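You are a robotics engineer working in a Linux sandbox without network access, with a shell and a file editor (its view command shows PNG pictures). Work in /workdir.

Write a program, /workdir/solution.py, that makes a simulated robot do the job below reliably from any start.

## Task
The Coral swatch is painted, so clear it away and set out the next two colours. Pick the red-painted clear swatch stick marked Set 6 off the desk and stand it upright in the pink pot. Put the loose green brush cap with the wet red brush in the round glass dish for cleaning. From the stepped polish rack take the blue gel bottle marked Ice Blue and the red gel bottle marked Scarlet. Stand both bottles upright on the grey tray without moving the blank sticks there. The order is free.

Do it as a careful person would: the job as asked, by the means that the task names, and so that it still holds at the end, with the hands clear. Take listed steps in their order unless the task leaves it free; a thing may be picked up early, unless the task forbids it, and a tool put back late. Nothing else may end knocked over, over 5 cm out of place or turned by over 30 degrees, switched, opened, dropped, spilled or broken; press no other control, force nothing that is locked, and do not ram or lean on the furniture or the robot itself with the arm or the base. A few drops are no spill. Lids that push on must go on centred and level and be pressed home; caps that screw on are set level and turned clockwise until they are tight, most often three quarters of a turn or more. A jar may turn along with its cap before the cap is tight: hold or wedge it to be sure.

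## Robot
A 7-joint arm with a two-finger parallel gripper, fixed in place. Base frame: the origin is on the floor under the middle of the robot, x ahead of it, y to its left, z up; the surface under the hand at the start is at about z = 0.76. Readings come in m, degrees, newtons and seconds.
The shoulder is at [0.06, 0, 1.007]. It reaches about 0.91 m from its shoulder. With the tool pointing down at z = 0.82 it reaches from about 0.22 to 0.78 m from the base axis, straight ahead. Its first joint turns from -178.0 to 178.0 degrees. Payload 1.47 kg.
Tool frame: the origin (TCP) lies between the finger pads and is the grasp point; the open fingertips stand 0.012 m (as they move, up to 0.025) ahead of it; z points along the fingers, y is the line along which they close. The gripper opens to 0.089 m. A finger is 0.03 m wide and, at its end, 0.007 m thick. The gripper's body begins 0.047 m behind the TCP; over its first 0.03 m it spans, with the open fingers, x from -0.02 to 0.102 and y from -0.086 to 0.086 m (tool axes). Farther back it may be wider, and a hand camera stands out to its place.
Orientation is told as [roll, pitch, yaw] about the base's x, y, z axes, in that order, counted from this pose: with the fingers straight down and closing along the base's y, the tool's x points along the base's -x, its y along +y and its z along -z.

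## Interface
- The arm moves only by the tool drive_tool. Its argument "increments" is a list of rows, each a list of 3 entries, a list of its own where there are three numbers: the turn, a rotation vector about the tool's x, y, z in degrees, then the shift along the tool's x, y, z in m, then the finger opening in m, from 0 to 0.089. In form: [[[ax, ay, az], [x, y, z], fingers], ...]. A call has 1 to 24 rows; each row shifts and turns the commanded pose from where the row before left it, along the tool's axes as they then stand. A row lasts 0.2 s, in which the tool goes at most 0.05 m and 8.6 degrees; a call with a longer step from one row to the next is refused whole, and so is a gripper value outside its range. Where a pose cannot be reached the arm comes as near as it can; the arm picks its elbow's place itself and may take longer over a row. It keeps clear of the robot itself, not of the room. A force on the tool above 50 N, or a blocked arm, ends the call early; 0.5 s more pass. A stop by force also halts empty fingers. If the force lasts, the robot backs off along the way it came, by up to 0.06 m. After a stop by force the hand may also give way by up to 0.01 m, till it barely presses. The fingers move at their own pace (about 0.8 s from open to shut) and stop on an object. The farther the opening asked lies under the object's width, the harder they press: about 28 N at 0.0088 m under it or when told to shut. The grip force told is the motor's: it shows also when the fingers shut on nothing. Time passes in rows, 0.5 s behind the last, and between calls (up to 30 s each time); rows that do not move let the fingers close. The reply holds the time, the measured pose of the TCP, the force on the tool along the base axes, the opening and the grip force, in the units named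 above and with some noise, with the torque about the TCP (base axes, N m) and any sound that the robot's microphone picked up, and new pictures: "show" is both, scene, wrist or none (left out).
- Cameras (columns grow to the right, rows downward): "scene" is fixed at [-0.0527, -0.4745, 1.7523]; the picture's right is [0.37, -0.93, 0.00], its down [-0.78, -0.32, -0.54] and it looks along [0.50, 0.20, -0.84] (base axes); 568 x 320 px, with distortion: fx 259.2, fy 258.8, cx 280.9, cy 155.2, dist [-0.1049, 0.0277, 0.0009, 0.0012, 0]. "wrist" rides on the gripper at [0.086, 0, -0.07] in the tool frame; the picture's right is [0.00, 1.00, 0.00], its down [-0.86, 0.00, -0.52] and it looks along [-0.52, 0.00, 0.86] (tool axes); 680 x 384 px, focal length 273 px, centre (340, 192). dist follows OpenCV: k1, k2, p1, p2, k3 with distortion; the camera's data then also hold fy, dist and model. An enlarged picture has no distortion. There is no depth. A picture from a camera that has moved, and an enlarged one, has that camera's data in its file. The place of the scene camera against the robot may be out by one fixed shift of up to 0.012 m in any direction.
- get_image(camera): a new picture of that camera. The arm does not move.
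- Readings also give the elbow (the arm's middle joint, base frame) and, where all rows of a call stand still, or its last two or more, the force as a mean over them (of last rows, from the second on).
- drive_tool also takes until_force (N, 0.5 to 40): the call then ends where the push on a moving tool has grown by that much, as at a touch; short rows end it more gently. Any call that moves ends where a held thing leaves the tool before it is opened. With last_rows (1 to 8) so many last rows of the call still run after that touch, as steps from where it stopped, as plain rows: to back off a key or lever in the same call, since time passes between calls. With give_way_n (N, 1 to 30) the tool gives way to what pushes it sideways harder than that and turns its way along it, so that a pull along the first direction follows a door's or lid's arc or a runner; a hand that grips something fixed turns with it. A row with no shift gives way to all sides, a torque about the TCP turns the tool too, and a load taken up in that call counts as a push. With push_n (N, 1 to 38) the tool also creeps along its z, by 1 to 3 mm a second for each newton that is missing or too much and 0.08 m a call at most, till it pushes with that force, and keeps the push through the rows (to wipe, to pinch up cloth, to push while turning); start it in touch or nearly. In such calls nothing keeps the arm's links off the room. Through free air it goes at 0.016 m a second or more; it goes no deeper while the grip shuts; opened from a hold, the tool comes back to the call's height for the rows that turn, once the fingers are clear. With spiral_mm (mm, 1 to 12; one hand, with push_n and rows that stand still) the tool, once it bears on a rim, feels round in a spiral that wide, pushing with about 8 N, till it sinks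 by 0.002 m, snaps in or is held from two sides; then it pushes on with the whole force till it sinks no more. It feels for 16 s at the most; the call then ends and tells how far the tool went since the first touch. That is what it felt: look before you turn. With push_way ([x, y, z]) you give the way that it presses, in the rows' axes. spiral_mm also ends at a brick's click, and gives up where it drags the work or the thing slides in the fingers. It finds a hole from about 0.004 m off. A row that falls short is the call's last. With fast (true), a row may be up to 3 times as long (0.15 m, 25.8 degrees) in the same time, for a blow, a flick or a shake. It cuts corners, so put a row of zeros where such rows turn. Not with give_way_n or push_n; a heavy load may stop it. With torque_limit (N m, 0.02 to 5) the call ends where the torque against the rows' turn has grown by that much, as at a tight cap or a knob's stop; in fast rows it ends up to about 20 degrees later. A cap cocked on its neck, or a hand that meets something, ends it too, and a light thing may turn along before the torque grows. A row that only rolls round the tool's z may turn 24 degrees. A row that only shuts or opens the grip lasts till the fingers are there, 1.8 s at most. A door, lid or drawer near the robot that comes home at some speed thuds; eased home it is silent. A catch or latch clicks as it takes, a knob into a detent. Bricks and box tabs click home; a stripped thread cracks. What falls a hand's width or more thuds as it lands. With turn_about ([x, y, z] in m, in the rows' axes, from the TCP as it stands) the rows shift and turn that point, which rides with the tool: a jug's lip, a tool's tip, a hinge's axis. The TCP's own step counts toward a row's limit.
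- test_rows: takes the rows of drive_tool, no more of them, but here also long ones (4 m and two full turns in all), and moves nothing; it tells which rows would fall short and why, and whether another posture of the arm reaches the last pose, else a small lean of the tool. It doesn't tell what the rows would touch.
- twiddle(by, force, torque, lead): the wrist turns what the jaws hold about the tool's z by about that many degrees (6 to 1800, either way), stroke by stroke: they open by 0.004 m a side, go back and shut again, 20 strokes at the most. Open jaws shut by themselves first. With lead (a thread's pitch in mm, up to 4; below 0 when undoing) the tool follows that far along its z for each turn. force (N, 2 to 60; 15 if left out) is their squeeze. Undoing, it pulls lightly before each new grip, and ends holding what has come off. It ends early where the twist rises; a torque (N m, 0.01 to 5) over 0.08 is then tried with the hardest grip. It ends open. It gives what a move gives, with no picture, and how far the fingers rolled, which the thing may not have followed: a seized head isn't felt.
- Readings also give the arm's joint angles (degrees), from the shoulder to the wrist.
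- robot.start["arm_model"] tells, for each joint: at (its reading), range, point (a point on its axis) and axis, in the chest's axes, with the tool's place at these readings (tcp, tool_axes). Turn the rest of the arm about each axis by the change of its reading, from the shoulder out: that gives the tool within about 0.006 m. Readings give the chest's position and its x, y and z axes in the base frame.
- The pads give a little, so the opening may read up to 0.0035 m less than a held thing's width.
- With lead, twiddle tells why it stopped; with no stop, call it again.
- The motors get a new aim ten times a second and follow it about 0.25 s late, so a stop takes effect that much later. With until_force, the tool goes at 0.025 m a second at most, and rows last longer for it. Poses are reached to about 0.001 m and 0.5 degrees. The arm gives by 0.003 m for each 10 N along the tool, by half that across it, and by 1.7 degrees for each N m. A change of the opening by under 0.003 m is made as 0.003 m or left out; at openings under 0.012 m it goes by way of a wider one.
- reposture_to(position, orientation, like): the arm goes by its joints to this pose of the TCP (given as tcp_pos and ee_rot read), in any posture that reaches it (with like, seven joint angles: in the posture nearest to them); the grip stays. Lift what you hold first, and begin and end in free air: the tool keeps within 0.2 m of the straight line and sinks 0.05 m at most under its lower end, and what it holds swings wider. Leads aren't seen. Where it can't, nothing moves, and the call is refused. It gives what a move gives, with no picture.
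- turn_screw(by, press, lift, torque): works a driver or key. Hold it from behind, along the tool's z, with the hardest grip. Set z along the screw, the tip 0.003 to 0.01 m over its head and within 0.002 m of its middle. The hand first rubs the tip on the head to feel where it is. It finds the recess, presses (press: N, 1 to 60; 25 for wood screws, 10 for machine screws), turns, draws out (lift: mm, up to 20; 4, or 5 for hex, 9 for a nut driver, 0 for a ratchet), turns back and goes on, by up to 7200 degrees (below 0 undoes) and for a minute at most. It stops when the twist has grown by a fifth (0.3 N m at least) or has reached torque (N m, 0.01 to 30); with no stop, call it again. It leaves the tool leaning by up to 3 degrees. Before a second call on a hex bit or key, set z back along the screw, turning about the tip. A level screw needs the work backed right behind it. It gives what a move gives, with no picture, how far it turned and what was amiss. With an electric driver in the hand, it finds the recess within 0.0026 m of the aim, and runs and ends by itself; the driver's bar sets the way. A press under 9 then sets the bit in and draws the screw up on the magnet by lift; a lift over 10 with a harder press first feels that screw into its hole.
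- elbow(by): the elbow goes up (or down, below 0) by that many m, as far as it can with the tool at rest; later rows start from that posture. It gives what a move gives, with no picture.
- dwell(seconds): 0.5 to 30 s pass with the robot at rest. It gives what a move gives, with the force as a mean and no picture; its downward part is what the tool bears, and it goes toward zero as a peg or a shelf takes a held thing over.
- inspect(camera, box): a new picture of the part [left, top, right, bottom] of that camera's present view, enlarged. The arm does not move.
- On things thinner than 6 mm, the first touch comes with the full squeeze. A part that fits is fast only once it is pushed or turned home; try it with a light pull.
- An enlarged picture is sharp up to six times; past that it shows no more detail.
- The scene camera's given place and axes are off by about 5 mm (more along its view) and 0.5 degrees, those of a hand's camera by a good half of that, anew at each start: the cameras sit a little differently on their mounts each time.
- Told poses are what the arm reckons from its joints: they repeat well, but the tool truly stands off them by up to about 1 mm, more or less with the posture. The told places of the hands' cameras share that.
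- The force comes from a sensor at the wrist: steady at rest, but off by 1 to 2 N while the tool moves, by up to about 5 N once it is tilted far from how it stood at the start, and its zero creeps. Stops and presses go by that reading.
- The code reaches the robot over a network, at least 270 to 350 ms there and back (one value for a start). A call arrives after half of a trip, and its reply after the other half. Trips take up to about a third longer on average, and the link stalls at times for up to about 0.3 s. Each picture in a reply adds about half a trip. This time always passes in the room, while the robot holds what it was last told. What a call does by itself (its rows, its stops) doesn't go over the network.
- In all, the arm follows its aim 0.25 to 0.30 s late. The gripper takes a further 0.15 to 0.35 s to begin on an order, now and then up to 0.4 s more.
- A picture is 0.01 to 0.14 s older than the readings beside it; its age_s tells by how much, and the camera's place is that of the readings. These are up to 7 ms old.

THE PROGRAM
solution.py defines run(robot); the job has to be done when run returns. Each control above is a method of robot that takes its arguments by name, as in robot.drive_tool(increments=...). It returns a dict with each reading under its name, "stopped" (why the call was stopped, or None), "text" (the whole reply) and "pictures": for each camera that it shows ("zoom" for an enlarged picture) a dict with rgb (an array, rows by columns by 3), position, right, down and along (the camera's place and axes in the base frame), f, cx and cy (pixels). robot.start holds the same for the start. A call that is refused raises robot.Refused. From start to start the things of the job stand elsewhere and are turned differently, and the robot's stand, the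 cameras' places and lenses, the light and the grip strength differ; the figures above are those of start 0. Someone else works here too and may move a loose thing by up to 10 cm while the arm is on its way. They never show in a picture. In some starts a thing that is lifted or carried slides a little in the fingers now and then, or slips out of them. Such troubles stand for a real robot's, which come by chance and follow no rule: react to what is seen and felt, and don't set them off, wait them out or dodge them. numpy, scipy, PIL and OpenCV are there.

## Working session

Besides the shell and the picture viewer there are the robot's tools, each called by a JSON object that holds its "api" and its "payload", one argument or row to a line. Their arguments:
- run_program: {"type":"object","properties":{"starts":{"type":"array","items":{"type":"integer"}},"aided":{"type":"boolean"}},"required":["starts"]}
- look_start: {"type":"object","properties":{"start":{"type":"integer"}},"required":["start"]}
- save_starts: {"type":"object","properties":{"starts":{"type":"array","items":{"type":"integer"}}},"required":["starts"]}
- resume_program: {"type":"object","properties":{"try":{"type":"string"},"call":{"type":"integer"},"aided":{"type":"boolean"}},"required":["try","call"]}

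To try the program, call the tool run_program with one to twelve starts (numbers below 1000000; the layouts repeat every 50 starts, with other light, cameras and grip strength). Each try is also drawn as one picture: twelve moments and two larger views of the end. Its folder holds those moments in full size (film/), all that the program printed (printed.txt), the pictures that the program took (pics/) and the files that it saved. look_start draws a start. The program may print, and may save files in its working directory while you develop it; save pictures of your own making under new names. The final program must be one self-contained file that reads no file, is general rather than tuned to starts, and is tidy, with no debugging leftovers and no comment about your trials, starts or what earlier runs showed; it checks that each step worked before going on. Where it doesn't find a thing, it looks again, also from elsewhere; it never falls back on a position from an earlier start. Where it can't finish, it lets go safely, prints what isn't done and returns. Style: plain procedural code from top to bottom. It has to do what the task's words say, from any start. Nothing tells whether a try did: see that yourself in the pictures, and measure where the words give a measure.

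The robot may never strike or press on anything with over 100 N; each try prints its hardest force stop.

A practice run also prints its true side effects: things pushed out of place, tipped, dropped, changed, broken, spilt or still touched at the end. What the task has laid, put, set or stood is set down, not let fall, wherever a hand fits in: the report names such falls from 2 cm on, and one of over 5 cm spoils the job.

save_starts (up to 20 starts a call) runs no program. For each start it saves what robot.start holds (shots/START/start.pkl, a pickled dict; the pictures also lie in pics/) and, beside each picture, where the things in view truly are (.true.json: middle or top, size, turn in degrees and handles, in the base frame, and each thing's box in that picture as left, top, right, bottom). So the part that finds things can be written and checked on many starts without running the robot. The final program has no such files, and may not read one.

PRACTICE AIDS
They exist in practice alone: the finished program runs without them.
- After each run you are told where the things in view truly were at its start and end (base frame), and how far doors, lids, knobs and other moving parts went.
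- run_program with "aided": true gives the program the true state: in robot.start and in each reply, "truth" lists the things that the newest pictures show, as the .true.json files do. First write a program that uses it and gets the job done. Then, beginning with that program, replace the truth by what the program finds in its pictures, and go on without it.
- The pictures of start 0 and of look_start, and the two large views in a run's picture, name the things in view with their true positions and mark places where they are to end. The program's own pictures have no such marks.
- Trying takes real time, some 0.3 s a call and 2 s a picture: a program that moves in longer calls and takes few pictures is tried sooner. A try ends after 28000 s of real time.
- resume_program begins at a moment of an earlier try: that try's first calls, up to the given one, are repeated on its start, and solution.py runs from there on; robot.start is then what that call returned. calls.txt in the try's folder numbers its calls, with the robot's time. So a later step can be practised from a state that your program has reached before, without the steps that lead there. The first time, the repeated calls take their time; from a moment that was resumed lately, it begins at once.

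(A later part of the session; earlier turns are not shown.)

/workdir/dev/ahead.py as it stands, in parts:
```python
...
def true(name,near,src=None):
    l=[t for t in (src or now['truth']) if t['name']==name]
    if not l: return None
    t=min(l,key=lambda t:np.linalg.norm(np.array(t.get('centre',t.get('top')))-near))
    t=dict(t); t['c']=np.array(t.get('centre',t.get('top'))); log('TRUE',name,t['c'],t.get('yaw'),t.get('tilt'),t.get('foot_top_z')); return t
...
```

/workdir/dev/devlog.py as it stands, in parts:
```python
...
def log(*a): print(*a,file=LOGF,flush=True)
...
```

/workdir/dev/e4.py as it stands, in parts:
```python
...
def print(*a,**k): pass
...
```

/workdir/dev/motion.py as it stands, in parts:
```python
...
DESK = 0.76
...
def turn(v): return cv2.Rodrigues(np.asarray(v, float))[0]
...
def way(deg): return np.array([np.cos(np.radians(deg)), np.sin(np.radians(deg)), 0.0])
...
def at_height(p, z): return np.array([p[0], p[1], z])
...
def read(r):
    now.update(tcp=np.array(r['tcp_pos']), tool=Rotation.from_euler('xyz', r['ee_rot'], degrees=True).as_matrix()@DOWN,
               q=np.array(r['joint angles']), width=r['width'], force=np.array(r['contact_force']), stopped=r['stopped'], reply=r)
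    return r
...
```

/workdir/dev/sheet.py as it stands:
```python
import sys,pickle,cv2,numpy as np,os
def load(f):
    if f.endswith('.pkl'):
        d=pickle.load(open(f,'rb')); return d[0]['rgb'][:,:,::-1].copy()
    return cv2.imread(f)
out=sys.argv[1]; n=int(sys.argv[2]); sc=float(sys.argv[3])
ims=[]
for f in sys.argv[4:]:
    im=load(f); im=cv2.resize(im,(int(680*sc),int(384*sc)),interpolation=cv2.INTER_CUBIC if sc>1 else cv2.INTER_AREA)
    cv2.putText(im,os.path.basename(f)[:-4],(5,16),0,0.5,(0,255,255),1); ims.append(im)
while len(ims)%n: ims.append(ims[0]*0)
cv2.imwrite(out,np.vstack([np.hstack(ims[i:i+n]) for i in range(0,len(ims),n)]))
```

```bash
cd /workdir && grep -v "^PIC" runs/009_start10/log.txt | sed -e 's/q \[[^]]*\]//; s/err \[[^]]*\]//' | cut -c1-130 | awk '/w 0\.0(0|1)/ || /TRUE (gel|swatch stick|brush cap)/' | head -75
```

```text
TRUE swatch stick [ 0.364 -0.278  0.762] -86.0 0 [0.76, 0.763]
TRUE brush cap [ 0.566 -0.336  0.768] 16.0 90 [0.76, 0.775]
TRUE gel polish bottle [0.84  0.179 0.785] -121.0 0 [0.765, 0.805]
TRUE gel polish bottle [0.908 0.138 0.817] -106.0 0 [0.797, 0.837]
TRUE swatch stick [ 0.364 -0.278  0.762] -86.0 0 [0.76, 0.763]
TRUE swatch stick [ 0.364 -0.278  0.762] -86.0 0 [0.76, 0.763]
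pause [ 0.3662 -0.3021  0.7884] F [0.4 0.3 4.5] w 0.0101 10.6 
pause [ 0.3662 -0.3021  0.7884] F [0.4 0.1 4.6] w 0.0101 9.9 
glide [ 0.3651 -0.3016  0.8014]  0.1  F [ 0.1 -0.2 -0.3] w 0.0101 9.8 t 53.2 
glide [ 0.3656 -0.301   0.98  ]  0.2  F [ 0.1  0.1 -0.7] w 0.0101 10.0 t 55.3 
pause [0.4122 0.2072 0.9803] F [0.  0.1 0. ] w 0.0101 9.8 
glide [0.4119 0.2075 0.929 ]  0.3  F [-0.2  0.3 -0.8] w 0.0101 9.7 t 62.0 
TRUE swatch stick [0.393 0.197 0.9  ] -149.0 80 [0.851, 0.95]
glide [0.4119 0.2075 0.874 ]  0.5  F [0.  0.6 0. ] w 0.0101 10.2 t 65.0 
glide [0.4119 0.2075 0.838 ]  0.5  F [-0.2  0.1  0.4] w 0.0101 9.8 t 69.5 stopped in row 18: the force on the tool changed by as m
TRUE swatch stick [0.393 0.197 0.813] -149.0 80 [0.764, 0.863]
pause [0.4114 0.2083 0.8422] F [0.  0.3 0. ] w 0.0173 0.0 
pause [0.4114 0.2083 0.8422] F [-0.2  0.1  0. ] w 0.0173 0.1 
glide [0.441  0.2257 0.8913]  0.0  F [-0.1  0.3 -0.2] w 0.0173 0.1 t 74.7 
glide [0.441  0.2257 0.98  ]  0.1  F [-0.1  0.1 -0.8] w 0.0173 0.1 t 76.1 
TRUE swatch stick [0.392 0.193 0.812] -135.0 70 [0.764, 0.859]
TRUE brush cap [ 0.566 -0.336  0.768] 16.0 90 [0.76, 0.775]
TRUE brush cap [ 0.566 -0.336  0.768] 16.0 90 [0.76, 0.775]
pause [ 0.5705 -0.3501  0.788 ] F [ 0.  -0.3  0.3] w 0.0152 19.5 
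pause [ 0.5705 -0.3502  0.788 ] F [ 0.1 -0.2  0.1] w 0.0152 19.6 
glide [ 0.5699 -0.3495  0.89  ]  0.4  F [ 0.  -0.2 -0.3] w 0.0152 19.3 t 109.3 
glide [ 0.3172 -0.5609  0.9118]  0.2  F [-0.6  0.2  1. ] w 0.0152 19.5 t 112.2 
glide [ 0.3172 -0.5609  0.8518]  0.3  F [-0.6  0.2  0.8] w 0.0152 19.6 t 113.7 
TRUE brush cap [ 0.317 -0.561  0.826] 24.0 52 [0.801, 0.85]
glide [ 0.3172 -0.5609  0.8238]  0.3  F [-0.9 -0.2  0.9] w 0.0152 19.0 t 116.2 
glide [ 0.3172 -0.5609  0.8038]  0.3  F [-0.7 -0.1  0.8] w 0.0152 19.2 t 119.2 stopped in row 11: the force on the tool changed by
TRUE brush cap [ 0.317 -0.562  0.783] 24.0 52 [0.759, 0.808]
TRUE brush cap [ 0.317 -0.56   0.783] 22.0 55 [0.758, 0.807]
TRUE gel polish bottle [0.84  0.179 0.785] -121.0 0 [0.765, 0.805]
TRUE gel polish bottle [0.84  0.179 0.785] -121.0 0 [0.765, 0.805]
pause [0.8302 0.1777 0.8271] F [-1.  -0.1  1.1] w 0.0152 20.1 
pause [0.8302 0.1776 0.8271] F [-1.1 -0.1  1.1] w 0.0152 20.1 
glide [0.8304 0.1768 0.8759]  0.3  F [-1.  -0.2  0.7] w 0.0152 19.5 t 153.0 
TRUE gel polish bottle [0.844 0.18  0.815] -123.0 0 [0.795, 0.835]
glide [0.7618 0.161  0.8759]  0.3  F [-0.9 -0.2  0.7] w 0.0152 19.5 t 155.3 
glide [0.6058 0.1253 0.8909]  0.3  F [-0.8 -0.4  0.5] w 0.0152 20.0 t 157.3 
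glide [ 0.6132 -0.0871  0.8909]  0.4  F [-1.3  0.1  1. ] w 0.0152 20.2 t 159.4 
glide [ 0.5409 -0.2869  0.8909]  0.2  F [-1.3 -0.1  0.9] w 0.0152 19.8 t 162.2 
glide [ 0.3994 -0.4454  0.8909]  0.2  F [-1.2  0.1  1.1] w 0.0152 19.9 t 164.3 
glide [ 0.528  -0.6142  0.8909]  0.2  F [-1.1  0.   1. ] w 0.0152 19.9 t 166.5 
glide [ 0.528  -0.6142  0.8439]  0.5  F [-1.5  0.5  4.3] w 0.0152 19.6 t 168.0 
TRUE gel polish bottle [ 0.537 -0.625  0.784] 172.0 0 [0.764, 0.804]
glide [ 0.528  -0.6142  0.8139]  0.7  F [-1.2  0.1  2.4] w 0.0152 19.7 t 170.4 stopped in row 2: the force on the tool changed by 
TRUE gel polish bottle [ 0.536 -0.624  0.784] 172.0 3 [0.763, 0.805]
TRUE gel polish bottle [0.908 0.138 0.817] -106.0 0 [0.797, 0.837]
TRUE gel polish bottle [0.908 0.138 0.817] -106.0 0 [0.797, 0.837]
pause [0.898  0.1368 0.8578] F [-1.1 -0.3  1.2] w 0.0163 19.3 
pause [0.898  0.1368 0.8578] F [-0.9 -0.3  1.2] w 0.0163 19.9 
glide [0.8983 0.1364 0.9079]  0.3  F [-1.2 -0.2  0.7] w 0.0163 19.9 t 202.7 
TRUE gel polish bottle [0.908 0.138 0.85 ] -110.0 1 [0.829, 0.87]
glide [0.7707 0.1156 0.9079]  0.3  F [-0.8 -0.2  0.7] w 0.0163 20.0 t 205.6 
glide [0.6127 0.0899 0.8909]  0.3  F [-0.8 -0.5  1. ] w 0.0163 20.2 t 207.5 
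glide [ 0.6105 -0.1026  0.8909]  0.3  F [-1.1  0.2  0.9] w 0.0163 20.1 t 209.3 
glide [ 0.5432 -0.283   0.8909]  0.4  F [-1.1 -0.2  1.1] w 0.0163 19.6 t 211.2 
glide [ 0.4188 -0.43    0.8909]  0.3  F [-1.1  0.2  1.5] w 0.0163 19.1 t 213.0 
glide [ 0.5277 -0.5605  0.8909]  0.3  F [-1.3  0.   1.2] w 0.0163 19.7 t 214.9 
glide [ 0.5277 -0.5605  0.8439]  0.3  F [-1.1  0.1  1.4] w 0.0163 20.3 t 216.3 
TRUE gel polish bottle [ 0.537 -0.569  0.786] -170.0 0 [0.766, 0.806]
glide [ 0.5277 -0.5605  0.8139]  0.3  F [-1.1 -0.1  2. ] w 0.0163 19.6 t 218.9 stopped in row 4: the force on the tool changed by 
TRUE gel polish bottle [ 0.537 -0.57   0.783] -170.0 0 [0.763, 0.803]
```

```bash
cd /workdir
cd runs && python ../dev/sheet.py /tmp/m.png 4 0.7 011_start53/p00[0-5]*.png 011_start53/p00[67]*.png 010_start55/p00[23]*.png 010_start57/p00[23]*.png
```

```text
(no output)
```

View /tmp/m.png

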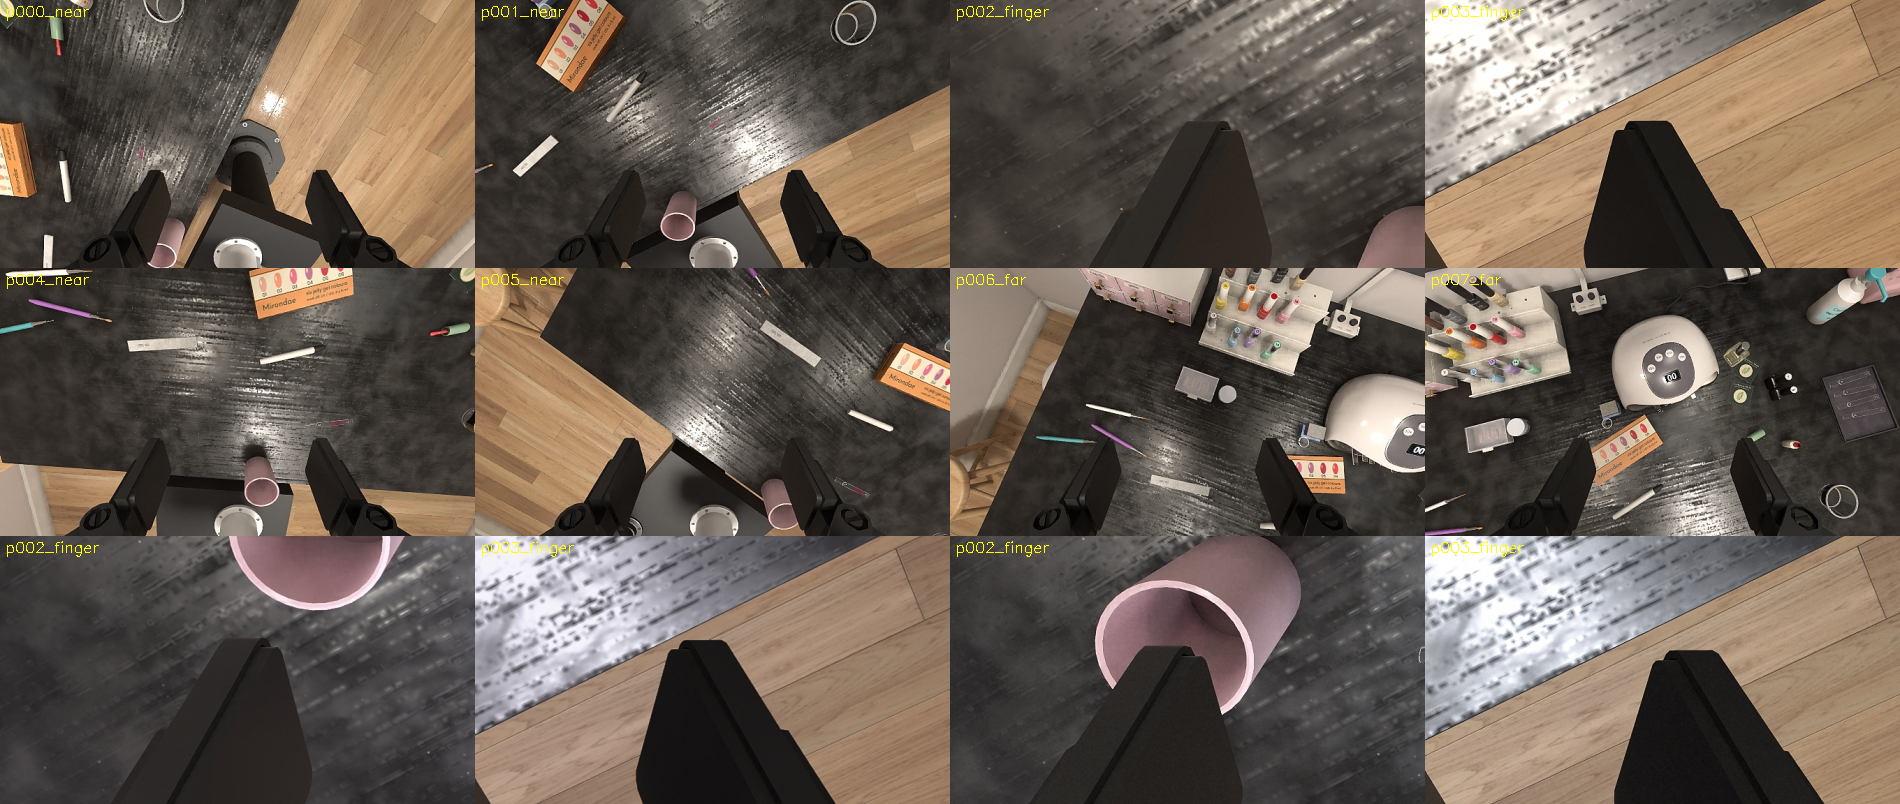

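```bash
cd /workdir && python - <<'E'
import cv2,numpy as np,glob
def st(f):
    im=cv2.imread(f)[:,:,::-1].astype(float)+1
    g=im.mean(2); m=(g>30)&(g<110)&((im.max(2)-im.min(2))<0.3*g+6); m[240:]=False
    v=im[m]; n=cv2.medianBlur(im.astype(np.float32),3)
    return np.median(v[:,0]/v[:,1]).round(2),np.median(v[:,2]/v[:,1]).round(2),np.median(v[:,1]).round(),round(m.mean(),2),np.median(np.abs((im-n)[m])).round(1)
for s in range(20): print(s,*st(f'shots/{s}/pics/000_wrist.png'),end=' | ')
print()
for r in ['011_start53','011_start54','011_start56','011_start60','010_start51','010_start55','010_start57']:
    print(r,[tuple(map(float,st(f)[:3])) for f in sorted(glob.glob(f'runs/{r}/p00[1678]*.png'))])
E
python dev/sheet.py /tmp/m.png 5 0.55 $(for s in $(seq 0 19); do echo shots/$s/pics/000_wrist.png; done)
```

```text
0 1.02 1.0 48.0 0.48 1.0 | 1 1.06 0.94 52.0 0.39 1.0 | 2 0.98 1.0 49.0 0.56 1.0 | 3 1.07 0.96 45.0 0.51 1.0 | 4 1.06 0.95 55.0 0.55 1.0 | 5 1.0 0.93 47.0 0.52 1.0 | 6 1.05 0.94 55.0 0.55 1.0 | 7 1.06 0.94 46.0 0.55 1.0 | 8 1.02 0.97 54.0 0.55 1.0 | 9 1.08 0.91 48.0 0.34 1.0 | 10 1.02 0.97 56.0 0.52 2.0 | 11 1.02 1.0 51.0 0.56 1.0 | 12 1.08 0.96 40.0 0.35 2.0 | 13 1.04 0.98 51.0 0.55 1.0 | 14 1.0 0.95 56.0 0.52 1.0 | 15 1.02 0.98 48.0 0.5 1.0 | 16 1.0 1.0 44.0 0.5 1.0 | 17 1.0 0.98 49.0 0.56 0.0 | 18 1.0 1.0 49.0 0.52 1.0 | 19 1.02 0.98 55.0 0.52 1.0 | 
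011_start53 [(1.08, 0.92, 56.0), (1.1, 0.91, 44.0), (1.09, 0.91, 44.0), (1.09, 0.91, 46.0)]
011_start54 [(1.0, 0.96, 53.0), (1.02, 0.94, 46.0), (1.02, 0.95, 47.0), (1.02, 0.96, 46.0)]
011_start56 [(1.0, 0.98, 53.0), (1.03, 0.97, 42.0), (1.02, 0.98, 44.0), (1.02, 1.0, 43.0)]
011_start60 [(1.04, 0.96, 58.0), (1.06, 0.95, 43.0), (1.06, 0.96, 47.0), (1.06, 0.97, 49.0)]
010_start51 [(1.0, 1.03, 51.0), (1.03, 1.01, 45.0), (1.02, 1.02, 42.0), (1.02, 1.03, 42.0)]
010_start55 [(1.05, 1.02, 54.0), (1.06, 1.0, 40.0), (1.06, 1.0, 41.0), (1.06, 1.02, 43.0)]
010_start57 [(1.02, 1.0, 55.0), (1.05, 0.98, 41.0), (1.04, 1.0, 41.0), (1.03, 1.0, 42.0)]
```

View /tmp/m.png

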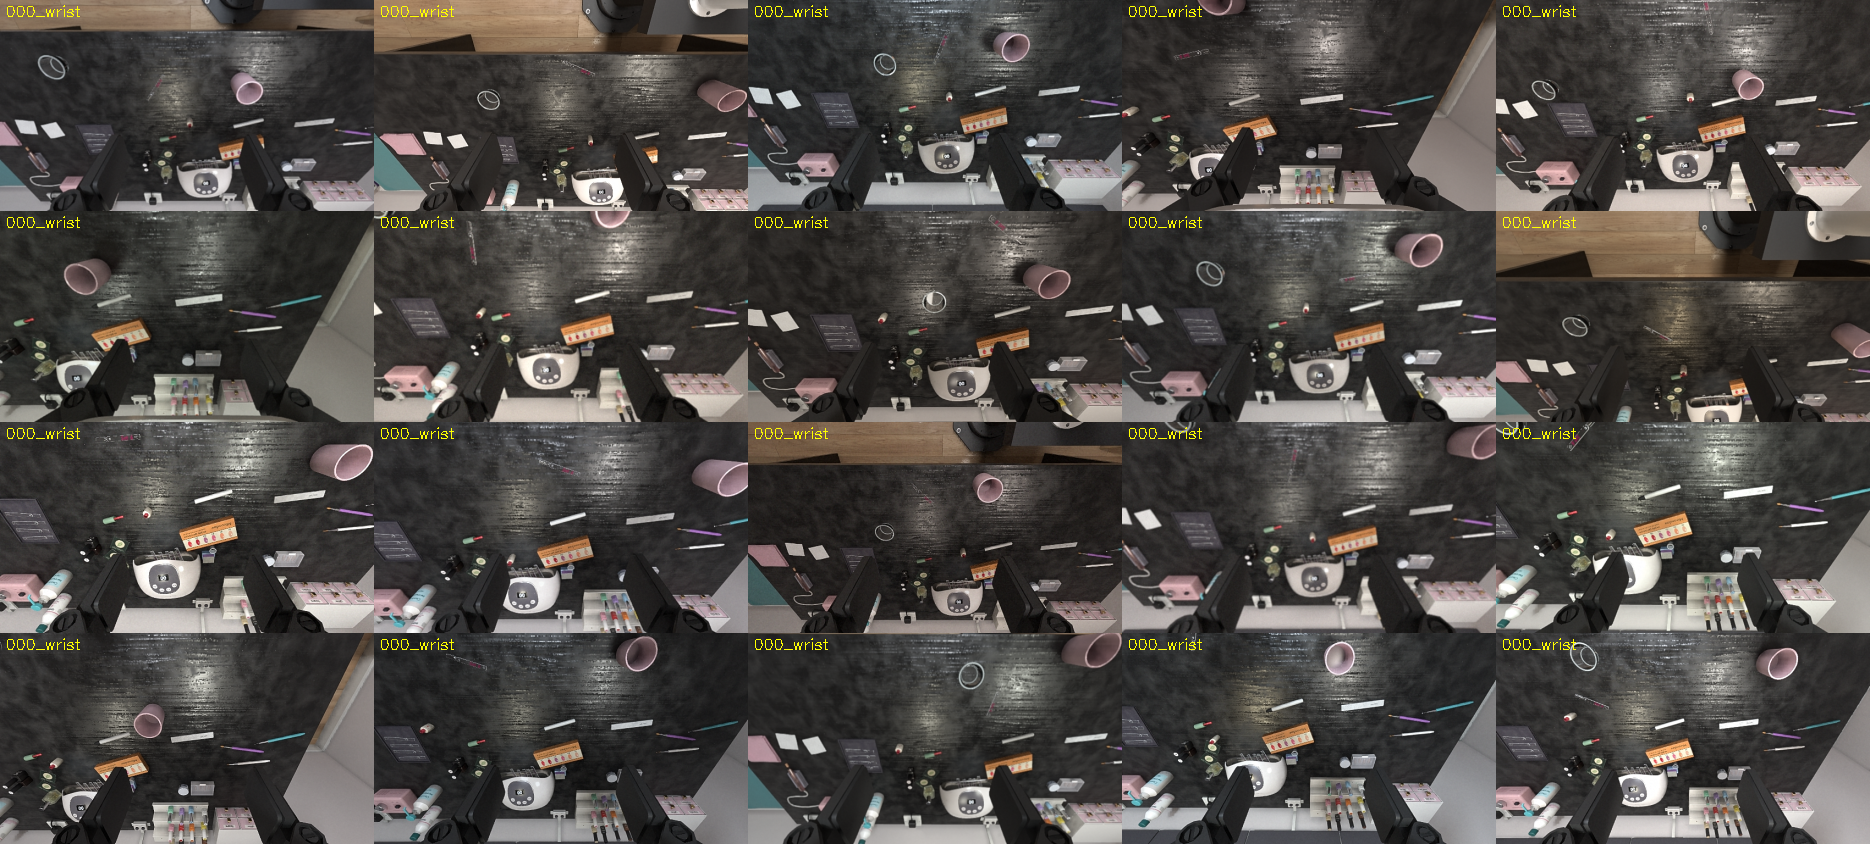

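```bash
mkdir -p /workdir/src && cd /workdir && cat > dev/vis0.py <<'E'
import itertools
from scipy import ndimage
lens = {"shift": np.zeros(3), "gain": np.ones(3, np.float32)}
def prepare(raw, tool):
    picture = {key: np.array(raw[key], float) for key in ("position", "right", "down", "along", "f", "cx", "cy")}
    picture["position"] = picture["position"] + tool @ lens["shift"]
    picture["colour"] = raw["rgb"].astype(np.float32) * lens["gain"]
    picture["light"] = np.log(picture["colour"].mean(axis=2) + 10)
    return picture
def project(picture, points):
    offset = points - picture["position"]
    depth = offset @ picture["along"]
    scale = picture["f"] / np.maximum(depth, 1e-3)
    return np.stack([picture["cx"] + scale * (offset @ picture["right"]), picture["cy"] + scale * (offset @ picture["down"])], axis=-1)
def sample(picture, image, points):
    pixels = project(picture, points).astype(np.float32) - 0.5
    rows = pixels.reshape(-1, pixels.shape[-2], 2)
    values = cv2.remap(image, rows, None, cv2.INTER_LINEAR, borderValue=(np.nan,) * 4)
    return values.reshape(points.shape[:-1] + image.shape[2:])
def plane(centre, reach, step, z):
    ticks = np.arange(-reach, reach + step / 2, step)
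    x, y = np.meshgrid(centre[0] + ticks, centre[1] + ticks, indexing="ij")
    return np.stack([x, y, np.full_like(x, z)], axis=-1)
def peaks(response, grid, spacing, count):
    response = np.nan_to_num(response, nan=-np.inf)
    tops = (response == ndimage.maximum_filter(response, spacing)) & (response > 0)
    return grid[tops][np.argsort(-response[tops])[:count]]
def climb(score, guess, steps, rounds=4):
    moves = np.array(list(itertools.product((0, -1, 1, -2, 2), repeat=len(steps)))) * steps
    for _ in range(rounds):
        scores = score(guess + moves)
        guess, moves = guess + moves[np.argmax(scores)], moves * 0.4
    return float(scores.max()), guess
def evidence(values, limit):
    return np.nan_to_num(np.clip(values / limit, -1, 1)).mean(axis=-1)
def find_rim(picture, near, reach, radius, height):
    grid = plane(near, reach + 0.04, 0.001, DESK + height)
    light = sample(picture, picture["light"], grid)
    ridge = np.nan_to_num(np.clip(light - cv2.GaussianBlur(light, (0, 0), 2), -0.15, 0.15))
    ring = np.exp(-((np.hypot(*np.mgrid[-40:41, -40:41]) - radius * 1000) / 1.5) ** 2).astype(np.float32)
    spokes = np.array([way(a) for a in range(0, 360, 5)])
    def score(centres):
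        middle = np.c_[centres, np.full(len(centres), DESK + height)][:, None]
        inner, on, outer = (sample(picture, picture["light"], middle + spokes * (radius + d)) for d in (-0.003, 0, 0.003))
        return (evidence(np.minimum(on - inner, on - outer), 0.15) * 2 + evidence(on - (inner + outer) / 2, 1.0)) / 3
    found = [climb(score, p[:2], [0.001, 0.001]) for p in peaks(cv2.filter2D(ridge, -1, ring), grid, 15, 8)]
    return sorted(found, key=lambda f: -f[0])
E
cat > dev/harness.py <<'E'
import pickle,glob,os,json,sys,time
import numpy as np, cv2
np.set_printoptions(precision=4,suppress=True,linewidth=200)
def load(run):
    out=[]
    for f in sorted(glob.glob(f'/workdir/runs/{run}/p[0-9]*.pkl')):
        d=pickle.load(open(f,'rb')); d['pic']['rgb']=cv2.imread(f[:-4]+'.png')[:,:,::-1].copy(); d['name']=os.path.basename(f)[:-4]; d['tag']=d['name'][5:]; d['run']=run; out.append(d)
    return out
def shots():
    from scipy.spatial.transform import Rotation
    out=[]
    for f in sorted(glob.glob('/workdir/shots/*/start.pkl'),key=lambda f:int(f.split('/')[-2])):
        s=pickle.load(open(f,'rb')); t=json.load(open(f[:-9]+'pics/000_wrist.true.json'))['things']
        out.append(dict(pic=s['pictures']['wrist'],truth=t,tool=Rotation.from_euler('xyz',s['ee_rot'],degrees=True).as_matrix()@np.diag([-1.,1,-1]),tcp=np.array(s['tcp_pos']),width=s['width'],name='shot'+f.split('/')[-2],tag='start',run='shot'))
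    return out
def truth(d,name,near=None):
    l=[t for t in d['truth'] or [] if t['name']==name]
    if not l: return None
    t=dict(l[0] if near is None else min(l,key=lambda t:np.linalg.norm(np.array(t.get('centre',t.get('top')))-near))); t['c']=np.array(t.get('centre',t.get('top'))); return t
RUNS=['010_start51','011_start53','011_start54','011_start56','011_start60','010_start55','010_start57','009_start2','009_start10']
E
cat > /tmp/t.py <<'E'
exec(open('/workdir/dev/harness.py').read()); exec(open('/workdir/dev/motion.py').read()); exec(open('/workdir/dev/vis0.py').read())
from scipy.optimize import least_squares
res={}
for run in RUNS:
    obs=[]; sc={'brush pot':[],'glass dish':[]}
    for d in load(run):
        p=prepare(d['pic'],d['tool'])
        for name,r,h in (('brush pot',0.0307,0.075),('glass dish',0.0295,0.031)):
            t=truth(d,name)
            if t is None: continue
            c=at_height(t['c'],DESK+h); u=project(p,c)
            if not(40<u[0]<640 and 30<u[1]<354) or (p['position']-c)[2]<0.1: continue
            f=find_rim(p,c,0.005,r,h)
            if f and np.linalg.norm(f[0][1]-c[:2])<0.012:
                sc[name].append(round(f[0][0],2))
                if f[0][0]>0.5: obs.append((d,c,at_height(f[0][1],DESK+h)))
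    def resid(x):
        o=[]
        for d,c,m in obs:
            pos=np.array(d['pic']['position']); ray=d['tool']@turn(x[3:6])@d['tool'].T@(m-pos); pos=pos+d['tool']@x[:3]
            o+=list((pos+ray*(c[2]-pos[2])/ray[2]-c)[:2]*1000)
        return np.r_[o,x[3:6]/0.005*0.7,x[:3]/0.004*0.7]
    s=least_squares(resid,np.zeros(6),loss='soft_l1'); res[run]=s.x
    print(run,len(obs),'shift mm',(s.x[:3]*1000).round(1),'rot',np.degrees(s.x[3:]).round(2),'rms before',np.sqrt(np.mean(resid(np.zeros(6))[:-6]**2)).round(1),'after',np.sqrt(np.mean(s.fun[:-6]**2)).round(1),{k:(min(v or [0]),np.median(v or [0])) for k,v in sc.items()})
pickle.dump(res,open('/workdir/dev/true_shift.pkl','wb'))
E
python /tmp/t.py
```

```text
010_start51 15 shift mm [ 3.2 -0.7 -0.5] rot [ 0.18 -0.05 -0.04] rms before 2.2 after 0.6 {'brush pot': (0.62, np.float64(0.865)), 'glass dish': (0.35, np.float64(0.95))}
011_start53 15 shift mm [ 4.7 -1.6 -5.3] rot [-0.05  0.04  0.06] rms before 2.4 after 0.6 {'brush pot': (0.88, np.float64(0.94)), 'glass dish': (0.41, np.float64(0.95))}
011_start54 26 shift mm [-2.2  0.3  2.6] rot [ 0.14  0.24 -0.  ] rms before 1.4 after 0.6 {'brush pot': (0.27, np.float64(0.55)), 'glass dish': (0.04, np.float64(0.46))}
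011_start56 16 shift mm [-2.2 -0.3  1.4] rot [ 0.08 -0.18  0.11] rms before 1.8 after 0.2 {'brush pot': (0.19, np.float64(0.86)), 'glass dish': (0.08, np.float64(0.73))}
011_start60 9 shift mm [-2.1 -4.   2.7] rot [ 0.06 -0.12  0.02] rms before 3.1 after 0.4 {'brush pot': (0.32, np.float64(0.61)), 'glass dish': (0.15, np.float64(0.49))}
010_start55 6 shift mm [ 1.6 -1.7 -2.1] rot [-0.1  -0.04 -0.28] rms before 1.5 after 0.3 {'brush pot': (0.88, np.float64(0.9)), 'glass dish': (0.65, np.float64(0.65))}
010_start57 4 shift mm [-3.1 -1.2  4.6] rot [ 0.3   0.11 -0.14] rms before 1.8 after 0.4 {'brush pot': (0.13, np.float64(0.42)), 'glass dish': (0.12, np.float64(0.35))}
009_start2 10 shift mm [ 0.8 -0.2  0.1] rot [-0.06 -0.32 -0.02] rms before 1.0 after 0.6 {'brush pot': (0.59, np.float64(0.61)), 'glass dish': (0.11, np.float64(0.8999999999999999))}
009_start10 9 shift mm [ 0.7  0.4 -1.8] rot [0.12 0.   0.06] rms before 0.4 after 0.2 {'brush pot': (0.49, np.float64(0.84)), 'glass dish': (0.05, np.float64(0.78))}
```

```bash
cd /workdir; ls; ls dev runs src
```

```text
dev
pics
runs
shots
solution.py
src
start0
dev:
a.png
a1.py
a2.py
ahead.py
b.png
devlog.py
e1.py
e2.py
e3.py
e4.py
e5.py
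e6.py
e7.py
harness.py
kin.py
lib0.py
lib1.py
m_scene.png
m_wrist.png
mont.py
motion.py
r1.py
sheet.py
t1.py
tab.py
true_shift.pkl
vis0.py

runs:
002_start1
003_start0
004_start0
005_start0
006_start10
007_start10
008_start10
008_start16
008_start3
008_start8
009_start10
009_start2
010_start51
010_start53
010_start54
010_start55
010_start56
010_start57
011_start53
011_start54
011_start56
011_start60
012_start60
013_start51
013_start60
014_start51
014_start60
015_start60
016_start60
017_start10
017_start60

src:
```

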